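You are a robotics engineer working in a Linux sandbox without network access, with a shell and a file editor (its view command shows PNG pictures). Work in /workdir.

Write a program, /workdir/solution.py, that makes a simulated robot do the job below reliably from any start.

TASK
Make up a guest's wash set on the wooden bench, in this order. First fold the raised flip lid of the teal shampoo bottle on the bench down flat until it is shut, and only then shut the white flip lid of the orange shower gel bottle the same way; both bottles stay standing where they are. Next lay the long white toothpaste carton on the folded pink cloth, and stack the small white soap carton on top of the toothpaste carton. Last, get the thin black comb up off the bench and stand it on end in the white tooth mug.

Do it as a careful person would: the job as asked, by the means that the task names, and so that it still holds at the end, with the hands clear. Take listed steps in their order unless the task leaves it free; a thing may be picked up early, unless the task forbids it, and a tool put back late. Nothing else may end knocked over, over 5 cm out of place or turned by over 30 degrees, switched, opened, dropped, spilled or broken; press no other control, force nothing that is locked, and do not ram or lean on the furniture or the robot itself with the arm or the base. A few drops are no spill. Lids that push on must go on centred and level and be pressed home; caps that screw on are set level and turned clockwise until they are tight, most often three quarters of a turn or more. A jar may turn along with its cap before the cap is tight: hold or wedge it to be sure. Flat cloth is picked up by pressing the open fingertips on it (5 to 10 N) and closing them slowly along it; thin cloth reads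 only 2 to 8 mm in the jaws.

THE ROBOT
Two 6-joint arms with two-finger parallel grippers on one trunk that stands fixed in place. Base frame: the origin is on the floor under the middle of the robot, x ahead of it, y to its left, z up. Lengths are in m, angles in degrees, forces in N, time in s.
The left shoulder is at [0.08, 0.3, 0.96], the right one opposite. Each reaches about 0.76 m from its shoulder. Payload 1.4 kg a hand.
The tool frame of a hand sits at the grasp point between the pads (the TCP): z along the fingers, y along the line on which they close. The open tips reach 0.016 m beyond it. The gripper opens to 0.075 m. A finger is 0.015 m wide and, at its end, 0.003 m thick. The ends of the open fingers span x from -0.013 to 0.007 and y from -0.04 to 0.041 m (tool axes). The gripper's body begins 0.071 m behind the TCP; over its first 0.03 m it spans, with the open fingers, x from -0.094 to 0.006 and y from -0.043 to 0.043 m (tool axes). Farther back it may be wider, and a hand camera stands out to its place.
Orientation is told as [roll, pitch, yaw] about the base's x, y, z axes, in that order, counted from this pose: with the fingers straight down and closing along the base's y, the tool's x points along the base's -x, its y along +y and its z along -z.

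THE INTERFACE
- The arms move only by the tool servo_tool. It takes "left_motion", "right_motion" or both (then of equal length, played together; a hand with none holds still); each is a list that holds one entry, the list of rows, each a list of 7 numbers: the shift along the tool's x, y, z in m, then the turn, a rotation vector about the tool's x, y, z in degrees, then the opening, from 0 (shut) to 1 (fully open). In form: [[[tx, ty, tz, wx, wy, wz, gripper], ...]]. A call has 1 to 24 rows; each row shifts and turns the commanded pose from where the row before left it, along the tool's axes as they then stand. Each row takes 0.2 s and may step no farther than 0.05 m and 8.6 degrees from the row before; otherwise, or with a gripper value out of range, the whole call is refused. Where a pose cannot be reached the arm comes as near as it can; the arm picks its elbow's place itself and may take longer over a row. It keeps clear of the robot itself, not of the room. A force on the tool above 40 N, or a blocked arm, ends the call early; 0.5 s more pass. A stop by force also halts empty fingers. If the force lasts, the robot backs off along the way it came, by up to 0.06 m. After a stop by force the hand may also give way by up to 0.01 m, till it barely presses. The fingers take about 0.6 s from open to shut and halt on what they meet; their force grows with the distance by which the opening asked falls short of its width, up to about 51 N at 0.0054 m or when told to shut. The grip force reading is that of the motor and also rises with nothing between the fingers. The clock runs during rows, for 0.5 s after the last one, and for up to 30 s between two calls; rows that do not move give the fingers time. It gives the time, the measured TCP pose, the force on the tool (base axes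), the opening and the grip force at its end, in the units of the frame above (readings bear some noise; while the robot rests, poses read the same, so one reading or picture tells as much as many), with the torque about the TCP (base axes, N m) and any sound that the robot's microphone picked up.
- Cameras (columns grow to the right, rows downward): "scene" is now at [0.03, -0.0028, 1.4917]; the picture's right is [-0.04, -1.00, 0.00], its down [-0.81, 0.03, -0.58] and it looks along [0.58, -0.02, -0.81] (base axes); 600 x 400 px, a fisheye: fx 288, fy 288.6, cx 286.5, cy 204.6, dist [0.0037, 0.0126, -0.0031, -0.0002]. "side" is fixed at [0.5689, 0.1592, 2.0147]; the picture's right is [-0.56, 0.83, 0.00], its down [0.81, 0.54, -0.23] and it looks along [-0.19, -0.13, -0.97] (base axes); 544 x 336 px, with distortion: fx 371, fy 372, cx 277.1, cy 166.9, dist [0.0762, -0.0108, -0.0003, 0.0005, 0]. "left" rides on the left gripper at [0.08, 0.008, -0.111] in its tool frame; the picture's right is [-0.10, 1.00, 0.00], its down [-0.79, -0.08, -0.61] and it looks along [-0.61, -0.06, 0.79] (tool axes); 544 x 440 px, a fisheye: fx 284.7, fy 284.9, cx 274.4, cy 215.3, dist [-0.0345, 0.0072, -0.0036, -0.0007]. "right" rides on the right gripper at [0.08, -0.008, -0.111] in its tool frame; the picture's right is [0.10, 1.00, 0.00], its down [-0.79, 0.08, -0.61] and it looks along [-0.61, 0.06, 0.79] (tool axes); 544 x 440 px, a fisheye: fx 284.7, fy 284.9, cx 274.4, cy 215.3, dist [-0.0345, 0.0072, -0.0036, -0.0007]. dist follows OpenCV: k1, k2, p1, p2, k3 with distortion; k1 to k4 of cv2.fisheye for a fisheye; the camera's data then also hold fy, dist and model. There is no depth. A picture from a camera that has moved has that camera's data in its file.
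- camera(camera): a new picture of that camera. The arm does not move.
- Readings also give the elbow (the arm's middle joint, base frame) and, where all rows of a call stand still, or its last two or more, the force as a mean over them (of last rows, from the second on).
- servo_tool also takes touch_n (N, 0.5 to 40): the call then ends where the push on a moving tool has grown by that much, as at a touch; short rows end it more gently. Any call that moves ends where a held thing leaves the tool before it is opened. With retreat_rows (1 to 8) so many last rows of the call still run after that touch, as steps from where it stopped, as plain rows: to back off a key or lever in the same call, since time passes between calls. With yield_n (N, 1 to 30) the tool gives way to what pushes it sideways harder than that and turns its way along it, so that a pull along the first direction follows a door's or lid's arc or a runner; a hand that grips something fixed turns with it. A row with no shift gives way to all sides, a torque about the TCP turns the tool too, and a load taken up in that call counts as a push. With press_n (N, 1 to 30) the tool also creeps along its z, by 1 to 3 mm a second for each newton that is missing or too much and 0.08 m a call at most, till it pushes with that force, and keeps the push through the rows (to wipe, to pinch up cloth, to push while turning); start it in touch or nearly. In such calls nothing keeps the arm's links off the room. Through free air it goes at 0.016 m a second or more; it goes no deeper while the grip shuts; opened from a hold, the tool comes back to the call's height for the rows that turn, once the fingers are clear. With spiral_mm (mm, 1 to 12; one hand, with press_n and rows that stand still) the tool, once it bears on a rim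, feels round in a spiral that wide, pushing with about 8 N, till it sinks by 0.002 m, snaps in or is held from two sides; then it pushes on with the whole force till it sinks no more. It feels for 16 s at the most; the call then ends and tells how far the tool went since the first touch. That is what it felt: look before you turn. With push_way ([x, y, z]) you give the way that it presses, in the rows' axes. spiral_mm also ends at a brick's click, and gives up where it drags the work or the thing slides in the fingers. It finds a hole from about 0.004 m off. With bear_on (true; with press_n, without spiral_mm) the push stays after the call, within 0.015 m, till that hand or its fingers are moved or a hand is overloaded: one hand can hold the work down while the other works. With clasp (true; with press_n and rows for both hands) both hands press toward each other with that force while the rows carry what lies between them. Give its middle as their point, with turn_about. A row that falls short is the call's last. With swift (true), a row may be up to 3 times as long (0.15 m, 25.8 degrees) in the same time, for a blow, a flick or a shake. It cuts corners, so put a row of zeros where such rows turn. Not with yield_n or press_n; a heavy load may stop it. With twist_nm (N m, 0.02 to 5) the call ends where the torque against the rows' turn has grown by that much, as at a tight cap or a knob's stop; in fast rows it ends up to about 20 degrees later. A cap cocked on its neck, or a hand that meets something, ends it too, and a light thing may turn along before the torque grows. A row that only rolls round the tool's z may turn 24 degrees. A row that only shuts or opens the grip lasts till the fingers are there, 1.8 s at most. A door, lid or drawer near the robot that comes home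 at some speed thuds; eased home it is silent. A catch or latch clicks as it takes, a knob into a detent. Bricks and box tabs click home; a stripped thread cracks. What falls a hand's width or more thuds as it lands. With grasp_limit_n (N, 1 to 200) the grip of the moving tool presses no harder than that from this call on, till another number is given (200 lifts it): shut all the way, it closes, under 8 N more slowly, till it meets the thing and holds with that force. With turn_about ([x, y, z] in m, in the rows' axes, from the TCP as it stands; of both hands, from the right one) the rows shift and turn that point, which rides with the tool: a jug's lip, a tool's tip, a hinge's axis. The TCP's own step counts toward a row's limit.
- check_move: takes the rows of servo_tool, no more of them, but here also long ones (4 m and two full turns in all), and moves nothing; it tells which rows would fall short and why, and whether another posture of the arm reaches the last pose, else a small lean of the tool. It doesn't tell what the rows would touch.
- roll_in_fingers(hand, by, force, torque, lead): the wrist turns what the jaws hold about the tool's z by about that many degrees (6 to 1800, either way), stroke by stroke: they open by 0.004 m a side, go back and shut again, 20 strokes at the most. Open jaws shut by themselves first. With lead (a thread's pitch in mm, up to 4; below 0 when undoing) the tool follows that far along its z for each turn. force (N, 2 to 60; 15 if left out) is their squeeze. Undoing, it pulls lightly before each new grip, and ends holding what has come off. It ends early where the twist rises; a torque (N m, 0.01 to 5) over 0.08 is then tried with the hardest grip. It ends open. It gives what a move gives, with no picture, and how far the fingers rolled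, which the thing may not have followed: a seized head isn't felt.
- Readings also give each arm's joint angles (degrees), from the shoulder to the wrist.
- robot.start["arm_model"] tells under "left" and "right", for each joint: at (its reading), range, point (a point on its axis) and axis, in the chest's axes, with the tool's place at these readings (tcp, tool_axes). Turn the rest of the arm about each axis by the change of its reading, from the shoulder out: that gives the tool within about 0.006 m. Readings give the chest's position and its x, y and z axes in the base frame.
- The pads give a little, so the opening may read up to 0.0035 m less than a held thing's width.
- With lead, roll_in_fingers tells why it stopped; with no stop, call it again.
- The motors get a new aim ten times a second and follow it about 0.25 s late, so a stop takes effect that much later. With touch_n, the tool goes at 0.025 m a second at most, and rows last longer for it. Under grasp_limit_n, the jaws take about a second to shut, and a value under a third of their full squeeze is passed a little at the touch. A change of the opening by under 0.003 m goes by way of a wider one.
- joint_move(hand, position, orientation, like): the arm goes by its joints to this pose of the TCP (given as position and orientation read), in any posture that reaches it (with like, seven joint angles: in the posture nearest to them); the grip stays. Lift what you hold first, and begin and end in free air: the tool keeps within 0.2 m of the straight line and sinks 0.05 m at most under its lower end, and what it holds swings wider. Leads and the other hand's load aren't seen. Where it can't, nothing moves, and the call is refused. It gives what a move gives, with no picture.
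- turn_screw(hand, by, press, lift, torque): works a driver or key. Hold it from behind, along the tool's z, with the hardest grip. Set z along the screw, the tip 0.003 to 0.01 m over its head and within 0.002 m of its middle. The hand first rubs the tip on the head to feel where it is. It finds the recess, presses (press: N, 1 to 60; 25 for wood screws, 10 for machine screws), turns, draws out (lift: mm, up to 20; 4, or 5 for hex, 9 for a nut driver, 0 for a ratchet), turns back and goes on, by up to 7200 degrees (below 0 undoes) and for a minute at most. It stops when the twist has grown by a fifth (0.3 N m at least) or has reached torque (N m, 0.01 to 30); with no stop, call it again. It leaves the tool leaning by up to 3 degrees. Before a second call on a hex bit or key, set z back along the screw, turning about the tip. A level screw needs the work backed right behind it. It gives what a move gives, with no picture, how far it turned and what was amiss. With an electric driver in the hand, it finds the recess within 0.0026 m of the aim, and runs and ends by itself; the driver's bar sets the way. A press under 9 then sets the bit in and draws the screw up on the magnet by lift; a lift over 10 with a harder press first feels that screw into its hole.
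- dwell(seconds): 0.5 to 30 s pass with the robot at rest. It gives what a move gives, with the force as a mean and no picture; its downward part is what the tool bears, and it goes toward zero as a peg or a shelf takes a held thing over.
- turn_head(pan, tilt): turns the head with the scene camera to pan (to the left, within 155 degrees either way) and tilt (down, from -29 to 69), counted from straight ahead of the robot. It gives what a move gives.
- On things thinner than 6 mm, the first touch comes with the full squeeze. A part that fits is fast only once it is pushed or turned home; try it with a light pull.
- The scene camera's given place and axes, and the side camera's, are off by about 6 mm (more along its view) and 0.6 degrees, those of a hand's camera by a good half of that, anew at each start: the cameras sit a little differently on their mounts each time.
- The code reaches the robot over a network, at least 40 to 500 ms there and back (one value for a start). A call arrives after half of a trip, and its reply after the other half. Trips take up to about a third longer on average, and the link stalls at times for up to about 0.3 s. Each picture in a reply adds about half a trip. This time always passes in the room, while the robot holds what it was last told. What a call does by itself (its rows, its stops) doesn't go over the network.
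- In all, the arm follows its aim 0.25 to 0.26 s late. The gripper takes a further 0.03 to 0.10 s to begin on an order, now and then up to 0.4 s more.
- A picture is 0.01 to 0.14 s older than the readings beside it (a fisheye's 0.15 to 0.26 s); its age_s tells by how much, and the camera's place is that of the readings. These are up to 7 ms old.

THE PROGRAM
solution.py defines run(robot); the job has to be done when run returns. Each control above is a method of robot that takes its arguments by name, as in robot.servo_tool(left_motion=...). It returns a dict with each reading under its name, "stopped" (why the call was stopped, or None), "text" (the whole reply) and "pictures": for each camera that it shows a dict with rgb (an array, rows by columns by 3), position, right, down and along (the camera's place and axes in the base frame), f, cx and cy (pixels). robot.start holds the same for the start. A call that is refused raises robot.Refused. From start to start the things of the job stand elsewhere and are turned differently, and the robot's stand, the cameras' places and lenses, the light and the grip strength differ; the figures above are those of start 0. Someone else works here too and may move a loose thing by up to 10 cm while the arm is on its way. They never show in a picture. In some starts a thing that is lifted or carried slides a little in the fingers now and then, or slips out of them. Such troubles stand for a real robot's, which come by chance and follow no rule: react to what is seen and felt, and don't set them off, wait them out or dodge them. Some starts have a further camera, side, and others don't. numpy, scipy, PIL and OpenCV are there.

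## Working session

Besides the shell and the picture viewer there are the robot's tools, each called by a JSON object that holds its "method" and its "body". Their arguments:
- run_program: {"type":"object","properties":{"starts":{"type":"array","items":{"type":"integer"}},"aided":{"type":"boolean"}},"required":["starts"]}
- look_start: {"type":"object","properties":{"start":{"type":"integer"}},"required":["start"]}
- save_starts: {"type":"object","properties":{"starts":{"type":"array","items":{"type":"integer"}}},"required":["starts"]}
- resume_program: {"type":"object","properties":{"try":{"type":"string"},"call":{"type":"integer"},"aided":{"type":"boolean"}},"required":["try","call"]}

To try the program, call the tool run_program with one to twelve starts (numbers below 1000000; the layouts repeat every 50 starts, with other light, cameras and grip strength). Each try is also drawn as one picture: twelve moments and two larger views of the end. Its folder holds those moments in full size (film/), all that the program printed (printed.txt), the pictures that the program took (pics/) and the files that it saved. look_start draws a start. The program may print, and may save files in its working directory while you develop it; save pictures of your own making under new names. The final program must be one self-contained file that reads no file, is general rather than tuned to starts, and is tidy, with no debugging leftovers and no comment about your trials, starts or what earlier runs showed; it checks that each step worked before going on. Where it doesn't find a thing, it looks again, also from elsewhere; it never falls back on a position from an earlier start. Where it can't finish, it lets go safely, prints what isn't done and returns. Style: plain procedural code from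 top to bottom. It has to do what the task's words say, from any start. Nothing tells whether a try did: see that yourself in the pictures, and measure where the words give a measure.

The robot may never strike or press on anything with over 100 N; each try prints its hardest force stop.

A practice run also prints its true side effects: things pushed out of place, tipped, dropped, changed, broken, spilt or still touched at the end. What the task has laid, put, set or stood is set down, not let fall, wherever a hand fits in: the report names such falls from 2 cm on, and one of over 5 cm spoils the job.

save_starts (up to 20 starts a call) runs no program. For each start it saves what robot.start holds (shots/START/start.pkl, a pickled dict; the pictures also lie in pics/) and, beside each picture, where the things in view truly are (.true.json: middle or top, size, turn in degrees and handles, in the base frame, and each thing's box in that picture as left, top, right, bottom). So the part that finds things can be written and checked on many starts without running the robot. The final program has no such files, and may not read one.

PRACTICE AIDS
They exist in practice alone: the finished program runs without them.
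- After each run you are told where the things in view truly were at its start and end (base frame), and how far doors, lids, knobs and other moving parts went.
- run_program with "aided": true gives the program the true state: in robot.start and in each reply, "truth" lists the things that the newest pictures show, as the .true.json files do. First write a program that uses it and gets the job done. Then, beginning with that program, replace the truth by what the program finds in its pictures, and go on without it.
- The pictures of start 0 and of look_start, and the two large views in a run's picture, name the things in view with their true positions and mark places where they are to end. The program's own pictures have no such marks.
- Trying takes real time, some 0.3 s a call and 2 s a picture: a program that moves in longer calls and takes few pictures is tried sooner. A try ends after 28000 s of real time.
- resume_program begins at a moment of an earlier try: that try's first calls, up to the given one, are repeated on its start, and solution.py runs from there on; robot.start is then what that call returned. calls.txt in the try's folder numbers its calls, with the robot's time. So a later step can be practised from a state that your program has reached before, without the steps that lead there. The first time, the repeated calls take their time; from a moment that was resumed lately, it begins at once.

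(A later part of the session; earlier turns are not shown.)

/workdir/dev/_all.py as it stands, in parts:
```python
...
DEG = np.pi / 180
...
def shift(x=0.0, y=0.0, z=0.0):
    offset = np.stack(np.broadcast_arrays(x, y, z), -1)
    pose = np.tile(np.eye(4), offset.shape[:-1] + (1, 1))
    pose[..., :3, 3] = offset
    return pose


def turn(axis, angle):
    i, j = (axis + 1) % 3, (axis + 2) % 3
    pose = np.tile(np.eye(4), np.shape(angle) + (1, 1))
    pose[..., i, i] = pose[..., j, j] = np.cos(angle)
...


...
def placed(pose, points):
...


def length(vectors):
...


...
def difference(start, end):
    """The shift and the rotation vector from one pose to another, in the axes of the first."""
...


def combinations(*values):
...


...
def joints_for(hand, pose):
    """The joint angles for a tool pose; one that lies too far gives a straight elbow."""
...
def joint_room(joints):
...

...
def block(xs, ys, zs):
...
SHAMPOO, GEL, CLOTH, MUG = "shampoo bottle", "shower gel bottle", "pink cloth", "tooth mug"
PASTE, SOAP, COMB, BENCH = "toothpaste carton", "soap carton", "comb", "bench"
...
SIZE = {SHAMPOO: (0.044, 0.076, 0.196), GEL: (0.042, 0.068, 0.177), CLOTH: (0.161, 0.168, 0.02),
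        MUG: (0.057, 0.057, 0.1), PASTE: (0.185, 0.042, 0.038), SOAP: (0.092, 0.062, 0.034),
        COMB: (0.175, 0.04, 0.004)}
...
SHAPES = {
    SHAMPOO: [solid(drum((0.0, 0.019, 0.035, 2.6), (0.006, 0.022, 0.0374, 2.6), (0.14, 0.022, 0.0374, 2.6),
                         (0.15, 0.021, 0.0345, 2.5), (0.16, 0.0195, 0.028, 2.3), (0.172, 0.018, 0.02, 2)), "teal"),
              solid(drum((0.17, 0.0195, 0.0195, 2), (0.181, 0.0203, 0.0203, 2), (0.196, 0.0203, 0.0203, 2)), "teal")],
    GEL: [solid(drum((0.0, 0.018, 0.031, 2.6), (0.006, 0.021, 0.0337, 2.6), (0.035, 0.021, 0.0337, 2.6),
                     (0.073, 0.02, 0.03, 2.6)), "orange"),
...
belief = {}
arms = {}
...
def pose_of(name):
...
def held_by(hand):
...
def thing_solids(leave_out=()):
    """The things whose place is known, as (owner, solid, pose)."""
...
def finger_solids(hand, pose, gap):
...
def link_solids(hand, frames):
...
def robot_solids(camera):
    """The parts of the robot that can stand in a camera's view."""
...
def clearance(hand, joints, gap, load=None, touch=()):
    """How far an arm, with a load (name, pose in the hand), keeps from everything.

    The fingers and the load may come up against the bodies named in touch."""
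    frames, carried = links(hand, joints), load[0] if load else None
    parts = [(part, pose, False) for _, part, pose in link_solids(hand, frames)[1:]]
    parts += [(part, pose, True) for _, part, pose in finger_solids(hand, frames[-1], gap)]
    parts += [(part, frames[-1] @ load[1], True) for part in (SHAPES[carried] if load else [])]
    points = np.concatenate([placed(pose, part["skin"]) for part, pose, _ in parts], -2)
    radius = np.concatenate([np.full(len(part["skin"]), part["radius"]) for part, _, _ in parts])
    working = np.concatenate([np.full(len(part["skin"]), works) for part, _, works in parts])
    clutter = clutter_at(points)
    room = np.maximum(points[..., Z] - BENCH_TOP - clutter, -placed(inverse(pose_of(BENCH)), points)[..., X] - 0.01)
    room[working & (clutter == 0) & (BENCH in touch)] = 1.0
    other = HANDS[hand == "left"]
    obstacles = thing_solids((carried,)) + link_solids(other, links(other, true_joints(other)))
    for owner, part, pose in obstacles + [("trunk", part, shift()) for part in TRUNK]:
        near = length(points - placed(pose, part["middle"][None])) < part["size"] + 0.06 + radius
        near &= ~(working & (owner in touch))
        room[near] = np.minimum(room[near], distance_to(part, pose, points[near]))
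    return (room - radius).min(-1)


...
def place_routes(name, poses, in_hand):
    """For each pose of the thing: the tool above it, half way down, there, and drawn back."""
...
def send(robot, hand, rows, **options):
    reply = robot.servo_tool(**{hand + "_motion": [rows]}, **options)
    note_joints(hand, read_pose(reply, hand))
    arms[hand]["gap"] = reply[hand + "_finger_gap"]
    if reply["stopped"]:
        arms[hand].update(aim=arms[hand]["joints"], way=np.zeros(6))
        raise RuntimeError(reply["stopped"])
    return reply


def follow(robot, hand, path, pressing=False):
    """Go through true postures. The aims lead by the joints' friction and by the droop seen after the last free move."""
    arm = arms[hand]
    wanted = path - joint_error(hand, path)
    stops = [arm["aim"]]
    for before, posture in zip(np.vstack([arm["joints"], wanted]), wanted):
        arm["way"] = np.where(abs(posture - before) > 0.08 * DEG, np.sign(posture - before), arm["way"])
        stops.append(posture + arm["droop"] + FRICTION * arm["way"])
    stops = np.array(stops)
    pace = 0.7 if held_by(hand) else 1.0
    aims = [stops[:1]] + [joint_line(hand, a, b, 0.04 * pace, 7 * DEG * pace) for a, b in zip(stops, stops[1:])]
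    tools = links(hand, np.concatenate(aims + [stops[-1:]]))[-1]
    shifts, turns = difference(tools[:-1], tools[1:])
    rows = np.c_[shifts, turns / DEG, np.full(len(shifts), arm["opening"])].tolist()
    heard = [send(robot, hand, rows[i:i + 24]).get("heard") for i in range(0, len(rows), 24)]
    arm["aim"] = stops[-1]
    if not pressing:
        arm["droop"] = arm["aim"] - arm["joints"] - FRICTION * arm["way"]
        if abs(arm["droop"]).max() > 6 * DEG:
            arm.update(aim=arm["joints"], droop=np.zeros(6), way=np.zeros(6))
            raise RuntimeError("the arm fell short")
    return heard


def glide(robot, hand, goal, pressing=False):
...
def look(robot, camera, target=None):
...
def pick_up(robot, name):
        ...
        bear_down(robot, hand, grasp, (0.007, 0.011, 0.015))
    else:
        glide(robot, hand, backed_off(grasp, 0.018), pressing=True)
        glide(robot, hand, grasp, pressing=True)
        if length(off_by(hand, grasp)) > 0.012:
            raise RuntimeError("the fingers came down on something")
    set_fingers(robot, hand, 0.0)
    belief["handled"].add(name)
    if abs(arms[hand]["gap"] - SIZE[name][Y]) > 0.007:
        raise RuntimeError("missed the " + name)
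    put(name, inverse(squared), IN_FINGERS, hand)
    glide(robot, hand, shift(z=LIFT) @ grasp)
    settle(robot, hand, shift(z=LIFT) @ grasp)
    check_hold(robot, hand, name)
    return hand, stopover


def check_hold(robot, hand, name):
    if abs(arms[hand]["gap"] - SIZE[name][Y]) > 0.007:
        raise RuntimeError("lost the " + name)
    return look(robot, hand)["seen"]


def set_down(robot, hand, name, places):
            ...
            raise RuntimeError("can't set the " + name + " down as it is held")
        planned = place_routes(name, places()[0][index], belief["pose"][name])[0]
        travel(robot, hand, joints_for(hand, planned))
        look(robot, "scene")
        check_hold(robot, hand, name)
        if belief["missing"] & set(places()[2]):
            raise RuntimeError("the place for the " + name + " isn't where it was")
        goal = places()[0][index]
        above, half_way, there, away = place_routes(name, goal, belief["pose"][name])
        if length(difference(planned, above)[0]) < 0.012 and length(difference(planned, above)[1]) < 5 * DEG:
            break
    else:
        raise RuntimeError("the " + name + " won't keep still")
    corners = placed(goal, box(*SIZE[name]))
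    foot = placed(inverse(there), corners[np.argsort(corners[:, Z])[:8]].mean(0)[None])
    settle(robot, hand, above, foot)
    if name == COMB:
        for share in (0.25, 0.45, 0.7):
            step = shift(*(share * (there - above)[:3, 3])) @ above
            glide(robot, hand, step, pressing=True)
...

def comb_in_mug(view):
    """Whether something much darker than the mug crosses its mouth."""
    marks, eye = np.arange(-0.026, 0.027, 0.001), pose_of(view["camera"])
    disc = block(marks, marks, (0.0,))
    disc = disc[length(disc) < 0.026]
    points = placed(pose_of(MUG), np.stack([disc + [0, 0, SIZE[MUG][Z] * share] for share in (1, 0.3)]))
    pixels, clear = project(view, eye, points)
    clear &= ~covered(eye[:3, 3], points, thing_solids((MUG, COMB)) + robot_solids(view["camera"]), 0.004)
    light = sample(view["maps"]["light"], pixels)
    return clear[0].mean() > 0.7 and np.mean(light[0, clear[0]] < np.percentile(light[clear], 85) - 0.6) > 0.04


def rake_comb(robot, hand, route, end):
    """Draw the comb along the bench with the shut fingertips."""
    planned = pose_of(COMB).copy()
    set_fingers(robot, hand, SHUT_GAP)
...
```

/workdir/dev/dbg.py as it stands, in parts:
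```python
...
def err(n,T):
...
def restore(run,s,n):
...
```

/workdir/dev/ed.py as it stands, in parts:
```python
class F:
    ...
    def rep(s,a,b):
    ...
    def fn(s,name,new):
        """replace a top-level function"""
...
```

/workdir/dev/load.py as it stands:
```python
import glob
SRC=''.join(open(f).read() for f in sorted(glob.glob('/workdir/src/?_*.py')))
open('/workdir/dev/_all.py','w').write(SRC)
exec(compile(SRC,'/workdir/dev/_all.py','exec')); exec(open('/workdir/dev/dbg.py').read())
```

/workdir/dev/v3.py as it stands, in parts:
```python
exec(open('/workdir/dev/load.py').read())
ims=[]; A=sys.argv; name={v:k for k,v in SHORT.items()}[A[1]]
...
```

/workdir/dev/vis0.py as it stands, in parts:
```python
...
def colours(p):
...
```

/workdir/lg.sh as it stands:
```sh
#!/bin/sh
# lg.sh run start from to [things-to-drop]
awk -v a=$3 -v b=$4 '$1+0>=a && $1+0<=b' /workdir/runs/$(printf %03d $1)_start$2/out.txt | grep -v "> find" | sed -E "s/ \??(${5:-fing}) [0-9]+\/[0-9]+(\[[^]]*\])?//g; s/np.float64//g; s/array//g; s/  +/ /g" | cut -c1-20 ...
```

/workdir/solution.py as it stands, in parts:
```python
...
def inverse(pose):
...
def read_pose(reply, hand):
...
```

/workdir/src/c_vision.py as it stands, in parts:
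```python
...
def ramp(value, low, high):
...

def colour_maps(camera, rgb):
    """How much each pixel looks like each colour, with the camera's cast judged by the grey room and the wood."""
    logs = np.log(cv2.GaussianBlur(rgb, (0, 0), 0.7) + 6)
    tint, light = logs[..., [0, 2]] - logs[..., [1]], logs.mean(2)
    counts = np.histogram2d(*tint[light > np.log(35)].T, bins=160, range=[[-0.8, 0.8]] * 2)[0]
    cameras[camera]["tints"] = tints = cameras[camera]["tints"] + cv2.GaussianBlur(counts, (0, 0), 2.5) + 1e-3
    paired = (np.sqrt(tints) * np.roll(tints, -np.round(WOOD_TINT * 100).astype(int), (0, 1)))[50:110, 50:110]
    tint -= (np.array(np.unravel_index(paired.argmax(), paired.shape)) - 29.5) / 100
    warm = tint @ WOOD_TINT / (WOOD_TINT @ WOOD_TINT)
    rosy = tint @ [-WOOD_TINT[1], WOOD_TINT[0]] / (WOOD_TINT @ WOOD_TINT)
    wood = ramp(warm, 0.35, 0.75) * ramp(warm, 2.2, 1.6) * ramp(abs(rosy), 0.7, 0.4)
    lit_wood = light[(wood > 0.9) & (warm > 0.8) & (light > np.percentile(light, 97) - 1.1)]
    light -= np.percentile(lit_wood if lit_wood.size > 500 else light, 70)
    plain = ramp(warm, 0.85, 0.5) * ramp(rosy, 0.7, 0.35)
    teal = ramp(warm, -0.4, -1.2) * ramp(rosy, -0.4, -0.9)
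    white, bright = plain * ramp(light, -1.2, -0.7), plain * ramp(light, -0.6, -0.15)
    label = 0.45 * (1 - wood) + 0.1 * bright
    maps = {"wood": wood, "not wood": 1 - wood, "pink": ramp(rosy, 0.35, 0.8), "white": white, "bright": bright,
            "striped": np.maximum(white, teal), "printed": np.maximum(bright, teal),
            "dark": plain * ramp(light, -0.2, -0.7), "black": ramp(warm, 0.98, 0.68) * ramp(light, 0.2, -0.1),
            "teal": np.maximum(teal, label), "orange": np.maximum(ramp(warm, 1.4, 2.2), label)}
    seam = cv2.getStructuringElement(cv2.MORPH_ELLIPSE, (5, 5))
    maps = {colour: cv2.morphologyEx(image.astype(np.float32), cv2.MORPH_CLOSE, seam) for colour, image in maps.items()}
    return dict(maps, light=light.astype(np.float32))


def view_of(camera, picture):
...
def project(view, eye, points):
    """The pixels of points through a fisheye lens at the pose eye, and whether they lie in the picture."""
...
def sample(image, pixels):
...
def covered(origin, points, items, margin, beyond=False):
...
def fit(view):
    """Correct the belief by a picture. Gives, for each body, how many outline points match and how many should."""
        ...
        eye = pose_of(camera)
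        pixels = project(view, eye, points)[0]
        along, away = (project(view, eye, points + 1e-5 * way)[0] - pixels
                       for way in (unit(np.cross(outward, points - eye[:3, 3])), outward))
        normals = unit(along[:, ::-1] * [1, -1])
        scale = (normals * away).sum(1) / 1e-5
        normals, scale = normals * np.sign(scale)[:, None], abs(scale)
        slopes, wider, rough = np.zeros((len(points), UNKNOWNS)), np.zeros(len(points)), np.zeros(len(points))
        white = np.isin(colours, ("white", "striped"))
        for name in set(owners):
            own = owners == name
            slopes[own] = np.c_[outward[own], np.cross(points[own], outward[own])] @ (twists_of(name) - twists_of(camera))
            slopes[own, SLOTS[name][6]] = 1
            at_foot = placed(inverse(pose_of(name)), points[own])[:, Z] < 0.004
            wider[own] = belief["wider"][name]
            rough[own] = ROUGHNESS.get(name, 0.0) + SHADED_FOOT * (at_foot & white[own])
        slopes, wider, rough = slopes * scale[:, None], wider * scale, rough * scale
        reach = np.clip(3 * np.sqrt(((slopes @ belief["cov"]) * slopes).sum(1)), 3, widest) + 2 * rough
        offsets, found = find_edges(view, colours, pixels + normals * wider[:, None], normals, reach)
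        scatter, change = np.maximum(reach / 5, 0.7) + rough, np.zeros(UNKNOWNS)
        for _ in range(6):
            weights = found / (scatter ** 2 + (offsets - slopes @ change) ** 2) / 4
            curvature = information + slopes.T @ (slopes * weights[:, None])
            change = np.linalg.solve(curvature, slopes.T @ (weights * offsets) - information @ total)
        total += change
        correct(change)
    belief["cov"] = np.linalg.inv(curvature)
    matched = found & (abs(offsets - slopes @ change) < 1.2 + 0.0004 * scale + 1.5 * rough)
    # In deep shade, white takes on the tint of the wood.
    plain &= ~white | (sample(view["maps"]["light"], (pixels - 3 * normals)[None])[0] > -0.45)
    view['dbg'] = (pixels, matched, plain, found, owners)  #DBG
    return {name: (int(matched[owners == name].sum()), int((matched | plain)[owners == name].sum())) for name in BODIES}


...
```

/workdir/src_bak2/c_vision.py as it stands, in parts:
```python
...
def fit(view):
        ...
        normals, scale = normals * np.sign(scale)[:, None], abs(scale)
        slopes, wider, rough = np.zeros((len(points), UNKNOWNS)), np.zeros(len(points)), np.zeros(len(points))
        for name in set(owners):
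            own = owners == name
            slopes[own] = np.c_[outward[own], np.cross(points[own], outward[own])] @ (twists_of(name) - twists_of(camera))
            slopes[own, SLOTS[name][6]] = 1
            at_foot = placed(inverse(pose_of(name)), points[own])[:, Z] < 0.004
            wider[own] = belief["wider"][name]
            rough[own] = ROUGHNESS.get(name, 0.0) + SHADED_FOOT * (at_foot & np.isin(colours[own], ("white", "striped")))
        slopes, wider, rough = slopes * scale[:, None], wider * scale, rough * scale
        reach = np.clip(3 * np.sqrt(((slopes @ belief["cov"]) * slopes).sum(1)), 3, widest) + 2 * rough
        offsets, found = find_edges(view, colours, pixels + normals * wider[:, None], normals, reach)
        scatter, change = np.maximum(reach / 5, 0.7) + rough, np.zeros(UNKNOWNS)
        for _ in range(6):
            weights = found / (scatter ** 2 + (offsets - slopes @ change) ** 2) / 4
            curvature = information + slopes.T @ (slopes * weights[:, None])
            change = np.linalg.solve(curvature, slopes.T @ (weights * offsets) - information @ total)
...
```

```bash
cd /workdir && ./lg.sh 18 6 0 104 'teal|oran|fing|clot|past|soap' | grep -E 'mug' | head -12; cat > ov.py <<'E'
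import sys,glob,cv2,numpy as np
run,s=sys.argv[1:3]; ims=[]
for n in sys.argv[3:]:
    if '/' in n: s,n=n.split('/')
    ims.append(cv2.imread("/workdir/runs/%03d_start%s/ov_%03d.jpg"%(int(run),s,int(n))))
cols=min(len(ims),3 if len(ims)>4 else 2); rows=-(-len(ims)//cols); W=np.zeros((rows*440,cols*544,3),np.uint8)
for i,m in enumerate(ims):
    if m.shape[1]>544: m=m[:,28:572]
    W[i//cols*440:i//cols*440+m.shape[0],i%cols*544:i%cols*544+544]=m
cv2.imwrite('/workdir/view/a.png',W)
E
python ov.py 18 6 006 15/134 15/136 20/129 20/133 20/166
```

```text
 6 look s f19 mug 22/22[122 256 -0] comb 31/31[11 -4 -0 -1d] 
 8 look l f1 mug 20/20[120 255 0] comb 42/44[10 -1 -0 -1d] 
 10 look l f1 mug 24/24[119 255 0] 
 15 look r f1 ?mug 7/7[116 256 -0] comb 45/45[7 -2 -0 0d] 
 17 look r f1 mug 20/20[113 259 0] comb 44/46[9 -1 -0 0d] 
 20 look s f4 mug 23/23[113 259 0] comb 31/31[9 -1 -0 0d] 
 23 look r f2 ?mug 9/9[112 259 0] 
 25 look r f2 mug 12/12[112 259 0] 
 31 look s f3 mug 21/22[112 259 0] comb 31/31[8 -1 -0 0d] 
 35 look l f2 ?mug 8/8[112 259 -0] 
 37 look l f2 mug 10/10[112 259 -0] 
 47 look s f1 mug 22/22[112 260 -0] comb 31/31[8 0 -0 0d] 
```

View /workdir/view/a.png

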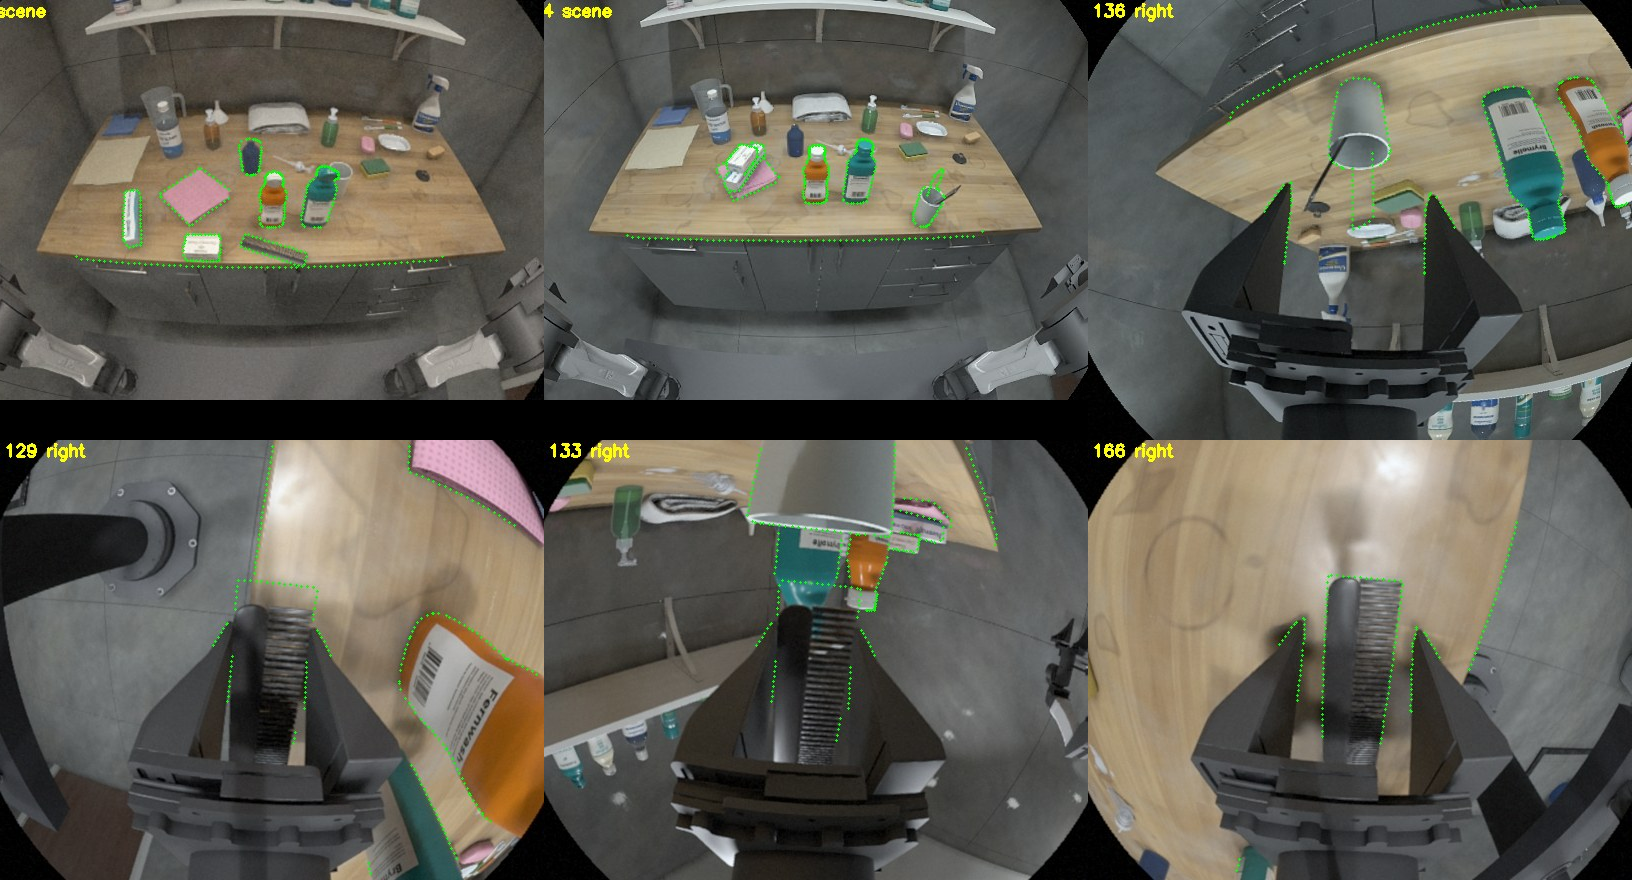

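```bash
cd /workdir && ./lg.sh 18 20 157 192 'teal|oran|fing|clot|past|soap|mug' | grep -E 'settle|free_path|bear|!!' | cut -c1-120;  ./lg.sh 18 20 275 300 'teal|oran|fing|clot|past|soap' | cut -c1-130; ./lg.sh 18 1 84 135 'teal|oran|fing|clot|mug|comb' | grep -v 'settle' | cut -c1-130
```

```text
159 = free_path ('r', 1, ([ -7., 50., 30., 97., 14., -108.]))
165 = settle (([ 0.3, 0.2, -3.3]), (0.6))
169 = settle (([-0.2, 0.4, 1.9]), (0.6))
171 = bear_down (True, ([-0.4, 1.2, 0.1]))
173 !! servo_tool stopped stopped in row 4 (right hand): the held thing left the tool; the commanded pose is now the mea
176 = free_path ('r', 1, ([-70., 0., 85., 85., 0., 0.]))
181 = free_path ('r', 1, ([ -7., 51., 28., 97., 15., -108.]))
185 = settle (([-0.4, -1.9, 0.2]), (0.4))
187 = settle (([0.2, 0.8, 0.2]), (0.3))
189 !! servo_tool stopped stopped in row 2 (right hand): the force on the tool passed its limit at 40 N (the readings ar
190 = free_path ('r', 1, ([-70., 0., 85., 85., 0., 0.]))
275 = set_fingers r 0.075 -> 0.0750
277 = free_path ('r', 1, ([-70., 0., 85., 85., 0., 0.]))
279 # -> None cpu 1
279 # stand_comb comb
280 look s f1 mug 36/36[-2 -1 2] comb 36/36[-4 -2 4 -0d] 
280 = plan_transfer 4.8 right x60 yaw180 roll0 lean-15 False
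281 look s f1 mug 36/36[-1 -1 2] comb 36/36[-4 -1 3 0d] 
281 > pick_up comb
281 = plan_transfer 4.9 right x60 yaw180 roll0 lean-15 False
282 = set_fingers r 0.058 -> 0.0582
282 = free_path ('r', 1, ([ -8., 41., 45., 88., 14., -109.]))
285 look r f3 comb 46/81[-3 -2 2 0d] 
287 = settle (([-0.8, -0.2, -0.2]), (0.3))
288 look r f3 ?mug 0/1[-2 -1 2] comb 42/71[-3 -2 1 0d] 
291 = settle (([ 0.5, -1.9, -0.3]), (0.3))
293 = bear_down (True, ([-0.1, -0.8, -0.6]))
294 = set_fingers r 0.000 -> 0.0391
295 !! servo_tool stopped stopped in row 4 (right hand): the held thing left the tool; the commanded pose is now the measured one 
295 TROUBLE stopped in row 4 (right hand): the held thing left the tool; the commanded pose is now the measured one ['stand_comb',
295 # g
295 > clear_hands
296 = set_fingers r 0.000 -> 0.0000
297 = set_fingers r 0.058 -> 0.0582
298 = free_path ('r', 1, ([-70., 0., 85., 85., 0., 0.]))
300 # -> None cpu 0
 85 look l f2 past 22/22[4 10 2 1d] soap 29/31[3 7 -0 0d] 
 90 = set_fingers l 0.000 -> 0.0607
 93 look l f2 past 17/19[4 10 2 1d] soap 27/28[2 9 1 1d] 
 93 > set_down left soap
 93 = free_path ('l', 2, ([-17., 56., 22., 55., -4., -4.]))
 96 look s f1 past 22/22[4 10 2 1d] ?soap 4/4[2 14 5 1d] 
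 97 look l f2 past 47/47[4 10 2 1d] soap 23/24[0 11 6 2d] 
 97 # g
 97 > clear_hands
 98 = set_fingers l 0.000 -> 0.0607
 98 > set_down left soap
 98 = free_path ('l', 2, ([-23., 30., 80., 25., -2., -2.]))
100 look s f2 past 13/13[4 10 2 1d] soap 13/14[1 7 6 1d] 
101 look l f3 past 15/15[4 10 2 1d] soap 39/39[1 8 5 1d] 
105 = bear_down (True, ([ 3.3, -3.7, 8. ]))
106 = set_fingers l 0.075 -> 0.0749
108 = free_path ('l', 1, ([70., 0., 85., 85., 0., 0.]))
109 # -> None cpu 1
109 # lay_carton soap carton
110 look s f3 past 35/37[4 10 2 1d] soap 32/36[-2 8 5 2d] 
110 > pick_up soap
110 = plan_transfer 9.2 left x-30 yaw-0 roll0 lean48 False
111 = set_fingers l 0.075 -> 0.0749
111 = free_path ('l', 1, ([-25., 13., 95., 22., -4., -4.]))
113 look l f1 past 27/33[4 10 2 1d] soap 45/46[2 8 0 2d] 
117 look l f4 past 20/23[4 10 2 1d] soap 50/57[2 8 0 2d] 
120 = set_fingers l 0.000 -> 0.0607
125 look l f2 past 19/22[4 10 2 1d] soap 50/51[1 8 3 1d] 
125 > set_down left soap
125 = free_path ('l', 2, ([-15., 53., 27., 53., 4., 5.]))
126 !! servo_tool stopped stopped in row 7 (left hand): the held thing left the tool; the commanded pose is now the measured one h
126 TROUBLE stopped in row 7 (left hand): the held thing left the tool; the commanded pose is now the measured one ['lay_carton', 
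126 # g
126 > clear_hands
127 = set_fingers l 0.000 -> 0.0000
128 = set_fingers l 0.075 -> 0.0749
129 = free_path ('l', 1, ([70., 0., 85., 85., 0., 0.]))
130 # -> None cpu 0
130 # lay_carton soap carton
131 look s f3 past 35/37[4 10 2 1d] soap 35/36[5 8 -1 2d] 
131 > pick_up soap
131 = plan_transfer 9.1 left x-30 yaw-0 roll0 lean48 False
132 = set_fingers l 0.075 -> 0.0749
132 = free_path ('l', 1, ([-23., 14., 94., 24., -1., -1.]))
134 look l f1 past 30/35[3 10 2 1d] soap 47/51[4 7 -0 1d] 
```

```bash
cd /workdir && sed -n '168,176p' runs/018_start20/calls.txt; cat > dev/x20.py <<'E'
def run(robot):
    r=robot.start; h='right'
    def show(t,r): print(t,np.round(r[h+'_position'],4),r[h+'_orientation'],r[h+'_ft_force'],r[h+'_finger_gap'],r[h+'_grip_force'],r['stopped'])
    def pic():
        p=robot.camera(camera=h); print([ (t['centre'],t['yaw'],t['tilt']) for t in p['truth'] if t['name']=='comb'])
    show('start',r); pic()
    r=robot.servo_tool(right_motion=[[[0,0,0,0,0,0,0.0]]*2],grasp_limit_n=30); show('shut',r); pic()
    up=inverse(read_pose(r,h))[:3,:3]@[0,0,.005]
    for k in range(6):
        r=robot.servo_tool(right_motion=[[list(up)+[0,0,0,0.0]]]); show('up',r)
        if k in(3,5): pic()
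E
cat src/?_*.py dev/x20.py > solution.py
```

```text
168 321.1 s servo_tool
169 322.2 s servo_tool
170 323.4 s servo_tool
171 324.8 s servo_tool
172 326.7 s servo_tool
173 329.1 s servo_tool
174 330.3 s servo_tool
175 331.8 s servo_tool
176 333.2 s servo_tool
```

{"method": "resume_program", "body": {"try": "runs/018_start20", "call": 171, "aided": true}}

```text
start 20: the program ran to its end; ended at 334 s after 11 calls; force stops 0; side effects: none; picture: runs/019_start20/film.png
truly, at the start (base frame, m): shampoo bottle flip lid middle [0.578, -0.15, 1.064], turned to 110.0 degrees (shut 0.0, open 150.0); shower gel bottle flip lid middle [0.58, -0.03, 1.044], turned to 110.0 degrees (shut 0.0, open 150.0); toothpaste box middle [0.692, 0.336, 0.869], turned -178.0 degrees; folded cleaning cloth middle [0.65, 0.17, 0.86], turned 90.0 degrees; soap box middle [0.515, 0.15, 0.867], turned 90.0 degrees; comb middle [0.499, -0.092, 0.852], turned 93.0 degrees; tooth mug middle [0.512, -0.262, 0.9], turned -165.0 degrees; shampoo bottle middle [0.61, -0.15, 0.947], turned 90.0 degrees; shower gel bottle middle [0.61, -0.03, 0.938], turned 90.0 degrees; cleaning cupboard drawer middle [0.781, 0.44, 0.729], slid to 0.0 (shut 0.0, open 0.575)
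truly, at the end (base frame, m): shampoo bottle flip lid middle [0.61, -0.15, 1.05], turned to -0.0 degrees (shut 0.0, open 150.0); shower gel bottle flip lid middle [0.61, -0.03, 1.03], turned to -0.0 degrees (shut 0.0, open 150.0); toothpaste box middle [0.65, 0.17, 0.889], turned 140.0 degrees; folded cleaning cloth middle [0.65, 0.17, 0.86], turned 90.0 degrees; soap box middle [0.658, 0.173, 0.925], turned 160.0 degrees; comb middle [0.549, -0.404, 0.852], turned -80.0 degrees; tooth mug middle [0.522, -0.261, 0.9], turned -163.0 degrees; sponge middle [0.82, -0.39, 0.866]; basin plug middle [0.81, -0.59, 0.863], turned 90.0 degrees; top drawer chest drawer middle [0.781, -0.56, 0.728], slid to 0.0 (shut 0.0, open 0.575); shampoo bottle middle [0.61, -0.15, 0.947], turned 90.0 degrees; soap pump head middle [0.81, -0.16, 0.864], slid to -0.0 (shut 0.0, open 0.012); second drawer chest drawer middle [0.781, -0.56, 0.585], slid to 0.0 (shut 0.0, open 0.575); bar of soap middle [0.95, -0.4, 0.865], turned 165.0 degrees; soap dish middle [0.97, -0.52, 0.862], turned 84.0 degrees; hand towel middle [-0.198, 0.782, 1.02], its own corners [[-0.342, 0.766, 0.868], [-0.057, 0.769, 0.871], [-0.061, 0.801, 0.898], [-0.338, 0.792, 0.9]], 7% lying open
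truly, parts that move: shampoo bottle flip lid turns from 0 (shut) to 150 (open) degrees: 110 at the start, -0 to 110 on the way, -0 at the end; shower gel bottle flip lid turns from 0 (shut) to 150 (open) degrees: 110 at the start, -0 to 110 on the way, -0 at the end; cleaning cupboard drawer slides from 0 (shut) to 575 (open) mm: 0 at the start, 0 to 0 on the way, 0 at the end; soap pump head slides from 0 (shut) to 12 (open) mm: -0 at the start, -0 to -0 on the way, -0 at the end; left soap cupboard door turns from 0 (shut) to 108 (open) degrees: 0 at the start, 0 to 0 on the way, 0 at the end; right soap cupboard door turns from 0 (shut) to 108 (open) degrees: 0 at the start, 0 to 0 on the way, 0 at the end; top drawer chest drawer slides from 0 (shut) to 575 (open) mm: 0 at the start, 0 to 0 on the way, 0 at the end; second drawer chest drawer slides from 0 (shut) to 575 (open) mm: 0 at the start, 0 to 0 on the way, 0 at the end
start [ 0.557  -0.4613  0.8679] [-0.2, 14.5, 98.9] [1.4, 1.5, 5.5] 0.0577 0.1 None
[([0.547, -0.401, 0.852], -81.0, 0)]
shut [ 0.5594 -0.462   0.8674] [-0.9, 14.8, 98.9] [-3.8, 2.0, 1.7] 0.0391 25.8 None
[([0.55, -0.4, 0.852], -79.0, 0)]
up [ 0.5584 -0.4621  0.8678] [-0.5, 14.7, 99.0] [-12.2, 2.3, -1.7] 0.0391 26.2 None
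up [ 0.5585 -0.4636  0.8728] [-0.4, 14.7, 98.9] [-7.0, 1.2, -0.5] 0.0391 26.6 None
up [ 0.5582 -0.4632  0.8767] [-0.3, 14.6, 98.9] [-4.2, 0.7, -2.2] 0.0391 26.7 None
up [ 0.559  -0.4636  0.8826] [-0.3, 14.6, 98.9] [-7.1, 1.3, -0.6] 0.0391 26.3 None
[([0.549, -0.402, 0.867], -79.0, 0)]
up [ 0.5586 -0.4638  0.8863] [-0.2, 14.6, 98.9] [-11.6, 2.3, -2.3] 0.0391 26.1 None
up [ 0.5579 -0.4633  0.8906] [-0.1, 14.6, 98.9] [-6.0, 0.5, -0.8] 0.0345 0.0 None
[([0.549, -0.404, 0.852], -80.0, 0)]
```

```bash
cd /workdir && export OPENBLAS_NUM_THREADS=1; python - <<'E'
exec(open('/workdir/dev/ed.py').read())
c=F('c')
c.rep("plain = ramp(warm, 0.85, 0.5) * ramp(rosy, 0.7, 0.35)","plain = ramp(warm, 0.85, 0.5) * ramp(warm, -1.3, -0.7) * ramp(rosy, 0.7, 0.35)")
c.rep('''    # In deep shade, white takes on the tint of the wood.
    plain &= ~white | (sample(view["maps"]["light"], (pixels - 3 * normals)[None])[0] > -0.45)
''','''    # A carton's side in deep shade takes on the tint of the wood.
    plain &= ~np.isin(owners, (PASTE, SOAP)) | (sample(view["maps"]["light"], (pixels - 3 * normals)[None])[0] > -0.45)
''')
c.rep('''        white = np.isin(colours, ("white", "striped"))
''','')
c.rep('(at_foot & white[own])','(at_foot & np.isin(colours[own], ("white", "striped")))')
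d=F('d')
d.rep('''    The fingers and the load may come up against the bodies named in touch."""''','''    The load may come up against the bodies named in touch, and so may the fingers, save the mug."""''')
d.rep('''    parts = [(part, pose, False) for _, part, pose in link_solids(hand, frames)[1:]]
    parts += [(part, pose, True) for _, part, pose in finger_solids(hand, frames[-1], gap)]
    parts += [(part, frames[-1] @ load[1], True) for part in (SHAPES[carried] if load else [])]
''','''    parts = [(part, pose, "link") for _, part, pose in link_solids(hand, frames)[1:]]
    parts += [(part, pose, "finger") for _, part, pose in finger_solids(hand, frames[-1], gap)]
    parts += [(part, frames[-1] @ load[1], "load") for part in (SHAPES[carried] if load else [])]
''')
d.rep('''    working = np.concatenate([np.full(len(part["skin"]), works) for part, _, works in parts])
''','''    kinds = np.concatenate([np.full(len(part["skin"]), kind) for part, _, kind in parts])
    working = kinds != "link"
''')
d.rep('''        near &= ~(working & (owner in touch))
''','''        if owner in touch:
            near &= kinds != "load" if owner == MUG else ~working
''')
e=F('e')
e.rep('''        raise RuntimeError(reply["stopped"])
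    return reply
''','''        raise RuntimeError(reply["stopped"])
    if held_by(hand) and arms[hand]["gap"] < SIZE[held_by(hand)][Y] - 0.007:
        arms[hand].update(aim=None)
        raise RuntimeError("lost the " + held_by(hand))
    return reply
''')
E
cat > dev/v5.py <<'E'
exec(open('/workdir/dev/load.py').read())
# colour statistics inside the true mug / cartons, and the blue bottle of 18/6
import os
src=open('src/c_vision.py').read(); i=src.index('def colour_maps'); fn=src[i:src.index('\n\n\n',i)].replace('return dict(maps,','return dict(maps, warm=warm.astype(np.float32), rosy=rosy.astype(np.float32),'); exec(fn)
R={MUG:[],'blue':[]}
for f in sorted(glob.glob('runs/01[78]_start*/st_0[012]*.pkl')):
    run,s,n=int(f[5:8]),int(f.split('start')[1].split('/')[0]),int(f[-7:-4]); cam,pic,T=restore(run,s,n)
    if MUG not in belief['pose']: continue
    v=view_of(cam,pic); fit(v); eye=pose_of(cam); P=placed(pose_of(MUG),block((-.015,0,.015),(-.015,0,.015),(.02,.05,.08))); px,ok=project(v,eye,P); ok&=~covered(eye[:3,3],P,thing_solids((MUG,))+robot_solids(cam),.004)
    if ok.sum()>10: R['blue' if s==6 else MUG].append([np.median(sample(v['maps'][k],px[None])[0][ok]) for k in('warm','rosy','light','white')])
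for k in R: print(k,len(R[k])); print(np.percentile(R[k],[0,5,50,95,100],axis=0).T)
E
python dev/v5.py
```

```text
tooth mug 68
[[-0.07  0.    0.18  0.33  0.44]
 [-0.07 -0.06 -0.03 -0.01  0.  ]
 [-0.39 -0.32 -0.05  0.09  0.13]
 [ 1.    1.    1.    1.    1.  ]]
blue 5
[[-1.23 -1.22 -1.15 -1.07 -1.06]
 [ 0.15  0.16  0.21  0.23  0.24]
 [-0.93 -0.93 -0.83 -0.8  -0.79]
 [ 0.06  0.09  0.19  0.33  0.34]]
```

```bash
cd /workdir && export OPENBLAS_NUM_THREADS=1; python - <<'E'
exec(open('/workdir/dev/ed.py').read())
e=F('e')
e.rep('''    if held_by(hand) and arms[hand]["gap"] < SIZE[held_by(hand)][Y] - 0.007:
        arms[hand].update(aim=None)
        raise RuntimeError("lost the " + held_by(hand))
''','')
e.rep('''            raise RuntimeError("the arm fell short")
''','''            raise RuntimeError("the arm fell short")
    if held_by(hand) and not grips_width_of(hand, held_by(hand)):
        raise RuntimeError("lost the " + held_by(hand))
''')
e.rep('''def follow(robot''','''def grips_width_of(hand, name):
    return abs(arms[hand]["gap"] - SIZE[name][Y]) < 0.007


def follow(robot''')
f=F('f')
f.rep('''    if abs(arms[hand]["gap"] - SIZE[name][Y]) > 0.007:
        raise RuntimeError("missed the " + name)''','''    if not grips_width_of(hand, name):
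        raise RuntimeError("missed the " + name)''')
f.fn('check_hold','')
f.rep('''    check_hold(robot, hand, name)
    return hand, stopover''','''    look(robot, hand)
    return hand, stopover''')
f.rep('''        check_hold(robot, hand, name)
''','''        look(robot, hand)
''')
f.rep('''        above, half_way, there, away = place_routes(name, goal, belief["pose"][name])
        if length(difference(planned, above)[0]) < 0.012 and length(difference(planned, above)[1]) < 5 * DEG:
            break
''','''        above, half_way, there, away = route = place_routes(name, goal, belief["pose"][name])
        offset, rotation = difference(planned, above)
        if length(offset) < 0.012 and length(rotation) < 5 * DEG and joint_room(joints_for(hand, route)).min() > DEG:
            break
''')
f.fn('comb_in_mug','''
def comb_in_mug(view):
    """Whether a dark strip rises out of the mug in one of the ways that the comb can lean there."""
    eye = pose_of(view["camera"])
    way, lean = combinations(np.arange(0, 360, 5), np.arange(0, 25, 3)) * DEG
    axes = pose_of(MUG) @ turn(Z, way) @ shift(x=-0.045 * lean, z=0.009) @ turn(Y, lean)
    points = placed(axes, block([0], [0], np.linspace(0.095, 0.165, 15)))
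    pixels, clear = project(view, eye, points)
    clear &= ~covered(eye[:3, 3], points, thing_solids((MUG, COMB)) + robot_solids(view["camera"]), 0.004)
    width = int(0.06 * view["lens"]["f"] / length(points[0, -1] - eye[:3, 3]))
    light = view["maps"]["light"]
    sunk = np.minimum(cv2.morphologyEx(light, cv2.MORPH_BLACKHAT, np.ones((width, width))), 0.1 - light)
    darkness = np.where(clear, np.minimum(sample(sunk, pixels), 0.6), 0).sum(1) / np.maximum(clear.sum(1), 10)
    return darkness.max()
''')
E
cat > dev/v4.py <<'E'
exec(open('/workdir/dev/load.py').read())
R={True:[],False:[]}
for f in sorted(glob.glob('runs/01[0178]_start*/st_*.pkl')):
    run,s,n=int(f[5:8]),int(f.split('start')[1].split('/')[0]),int(f[-7:-4]); cam,pic,T=restore(run,s,n)
    if MUG not in belief['pose'] or BENCH not in belief['pose'] or 'tooth mug' not in T or T['tooth mug']['tilt']>5 or belief['holder'].get(COMB) or (run,s)==(18,6) or n>175 and s==15: continue
    if length(err(MUG,T)[:2])>25: continue
    c=T.get('comb'); inm=bool(c and c['tilt']>60)
    if not inm and (n%3 or c is None and n>120): continue
    v=view_of(cam,pic); fit(v); R[inm].append((round(float(comb_in_mug(v)),2),cam[0],run,s,n))
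print(len(R[True]),sorted(R[True])[:22]); print(len(R[False]),sorted(R[False])[::-1][:16])
E
python dev/v4.py
```

```text
63 [(0.0, 'l', 11, 4, 151), (0.0, 'l', 11, 4, 160), (0.0, 'l', 11, 4, 163), (0.0, 'l', 18, 15, 152), (0.0, 'l', 18, 15, 164), (0.0, 'r', 11, 4, 167), (0.03, 'r', 18, 15, 155), (0.06, 'l', 18, 15, 149), (0.32, 'r', 18, 15, 158), (0.42, 'r', 11, 4, 157), (0.42, 's', 11, 4, 142), (0.45, 'r', 18, 15, 167), (0.46, 's', 11, 4, 133), (0.46, 's', 11, 4, 137), (0.46, 's', 11, 4, 146), (0.46, 's', 11, 4, 173), (0.46, 's', 11, 4, 177), (0.46, 's', 11, 4, 181), (0.46, 's', 11, 4, 185), (0.46, 's', 11, 4, 189), (0.46, 's', 11, 4, 193), (0.46, 's', 11, 4, 197)]
385 [(0.6, 'r', 11, 5, 216), (0.6, 'r', 11, 5, 183), (0.6, 'r', 11, 5, 150), (0.6, 'r', 11, 5, 117), (0.6, 'r', 11, 5, 84), (0.6, 'r', 11, 4, 30), (0.57, 'r', 11, 4, 24), (0.54, 'r', 17, 12, 15), (0.51, 'r', 17, 9, 15), (0.48, 'r', 17, 9, 24), (0.48, 'r', 11, 12, 135), (0.46, 'r', 11, 12, 15), (0.46, 'r', 11, 3, 33), (0.45, 'r', 11, 24, 15), (0.44, 'r', 18, 15, 15), (0.44, 'r', 11, 24, 117)]
```

```bash
cd /workdir && export OPENBLAS_NUM_THREADS=1; python - <<'E'
exec(open('/workdir/dev/ed.py').read())
f=F('f')
f.fn('comb_in_mug','''
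def comb_in_mug(view):
    """Whether a dark strip rises out of the mug's mouth in one of the ways that the comb can lean there."""
    eye, rim = pose_of(view["camera"]), placed(pose_of(MUG), np.array([[0, 0, SIZE[MUG][Z]]]))[0]
    way, lean = combinations(np.arange(0, 360, 4), np.arange(0, 25, 2)) * DEG
    axes = pose_of(MUG) @ turn(Z, way) @ shift(x=-0.045 * lean, z=0.009) @ turn(Y, lean)
    points = placed(axes, block([0], [0], np.linspace(0.04, 0.16, 25)))
    rays = points - eye[:3, 3]
    in_mouth = length(eye[:3, 3] + rays * (rim[Z] - eye[Z, 3]) / rays[..., Z:] - rim) < 0.031
    pixels, clear = project(view, eye, points)
    clear &= in_mouth | (points[..., Z] > rim[Z])
    clear &= ~covered(eye[:3, 3], points, thing_solids((MUG, COMB)) + robot_solids(view["camera"]), 0.004)
    width = int(0.06 * view["lens"]["f"] / length(rim - eye[:3, 3]))
    darker = cv2.morphologyEx(view["maps"]["light"], cv2.MORPH_BLACKHAT, np.ones((width, width)))
    darkness = np.minimum(sample(np.minimum(darker, 0.2 - view["maps"]["light"]), pixels), 0.7)
    inside, outside = ((darkness * part).sum(1) / np.maximum(part.sum(1), 3) for part in (clear & in_mouth, clear & ~in_mouth))
    return np.minimum(inside, outside).max()
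''')
E
sed -i 's/^print(len(R\[True\]).*/for c in "srl":\n    p=sorted(r for r in R[True] if r[1]==c); q=sorted(r for r in R[False] if r[1]==c)[::-1]; print(c,len(p),[(r[0],)+r[3:] for r in p[:24]]); print("  neg",len(q),[(r[0],)+r[2:] for r in q[:9]])/' dev/v4.py; python dev/v4.py
```

```text
s 35 [(0.21, 4, 144), (0.22, 4, 137), (0.23, 4, 133), (0.23, 4, 142), (0.24, 4, 146), (0.24, 4, 181), (0.24, 4, 193), (0.24, 4, 197), (0.24, 4, 201), (0.24, 4, 205), (0.25, 4, 173), (0.25, 4, 177), (0.25, 4, 185), (0.25, 4, 189), (0.48, 15, 143), (0.52, 15, 147), (0.55, 15, 145), (0.57, 15, 134), (0.62, 15, 141), (0.64, 15, 172), (0.64, 15, 174), (0.67, 21, 139), (0.68, 5, 142), (0.7, 0, 138)]
  neg 124 [(0.28, 18, 7, 108), (0.28, 18, 7, 33), (0.28, 18, 7, 21), (0.27, 18, 7, 81), (0.26, 11, 24, 183), (0.26, 11, 24, 90), (0.26, 11, 24, 63), (0.25, 11, 24, 150), (0.24, 18, 16, 114)]
r 20 [(0.0, 4, 167), (0.0, 15, 155), (0.39, 15, 167), (0.41, 4, 154), (0.44, 15, 158), (0.7, 4, 135), (0.7, 4, 139), (0.7, 4, 157), (0.7, 4, 171), (0.7, 4, 175), (0.7, 4, 179), (0.7, 4, 183), (0.7, 4, 187), (0.7, 4, 191), (0.7, 4, 195), (0.7, 4, 199), (0.7, 4, 203), (0.7, 4, 207), (0.7, 15, 136), (0.7, 15, 139)]
  neg 126 [(0.52, 11, 9, 123), (0.51, 11, 3, 204), (0.5, 11, 3, 75), (0.46, 11, 5, 183), (0.45, 11, 12, 15), (0.44, 11, 5, 216), (0.44, 11, 5, 117), (0.43, 18, 20, 15), (0.43, 11, 5, 150)]
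l 8 [(0.0, 4, 151), (0.0, 4, 160), (0.0, 4, 163), (0.0, 15, 152), (0.0, 15, 164), (0.07, 15, 149), (0.41, 4, 148), (0.41, 15, 161)]
  neg 135 [(0.32, 17, 2, 12), (0.15, 11, 5, 39), (0.14, 18, 7, 105), (0.12, 18, 1, 12), (0.12, 11, 3, 195), (0.11, 11, 1, 12), (0.09, 17, 9, 12), (0.08, 17, 3, 12), (0.08, 11, 3, 207)]
```

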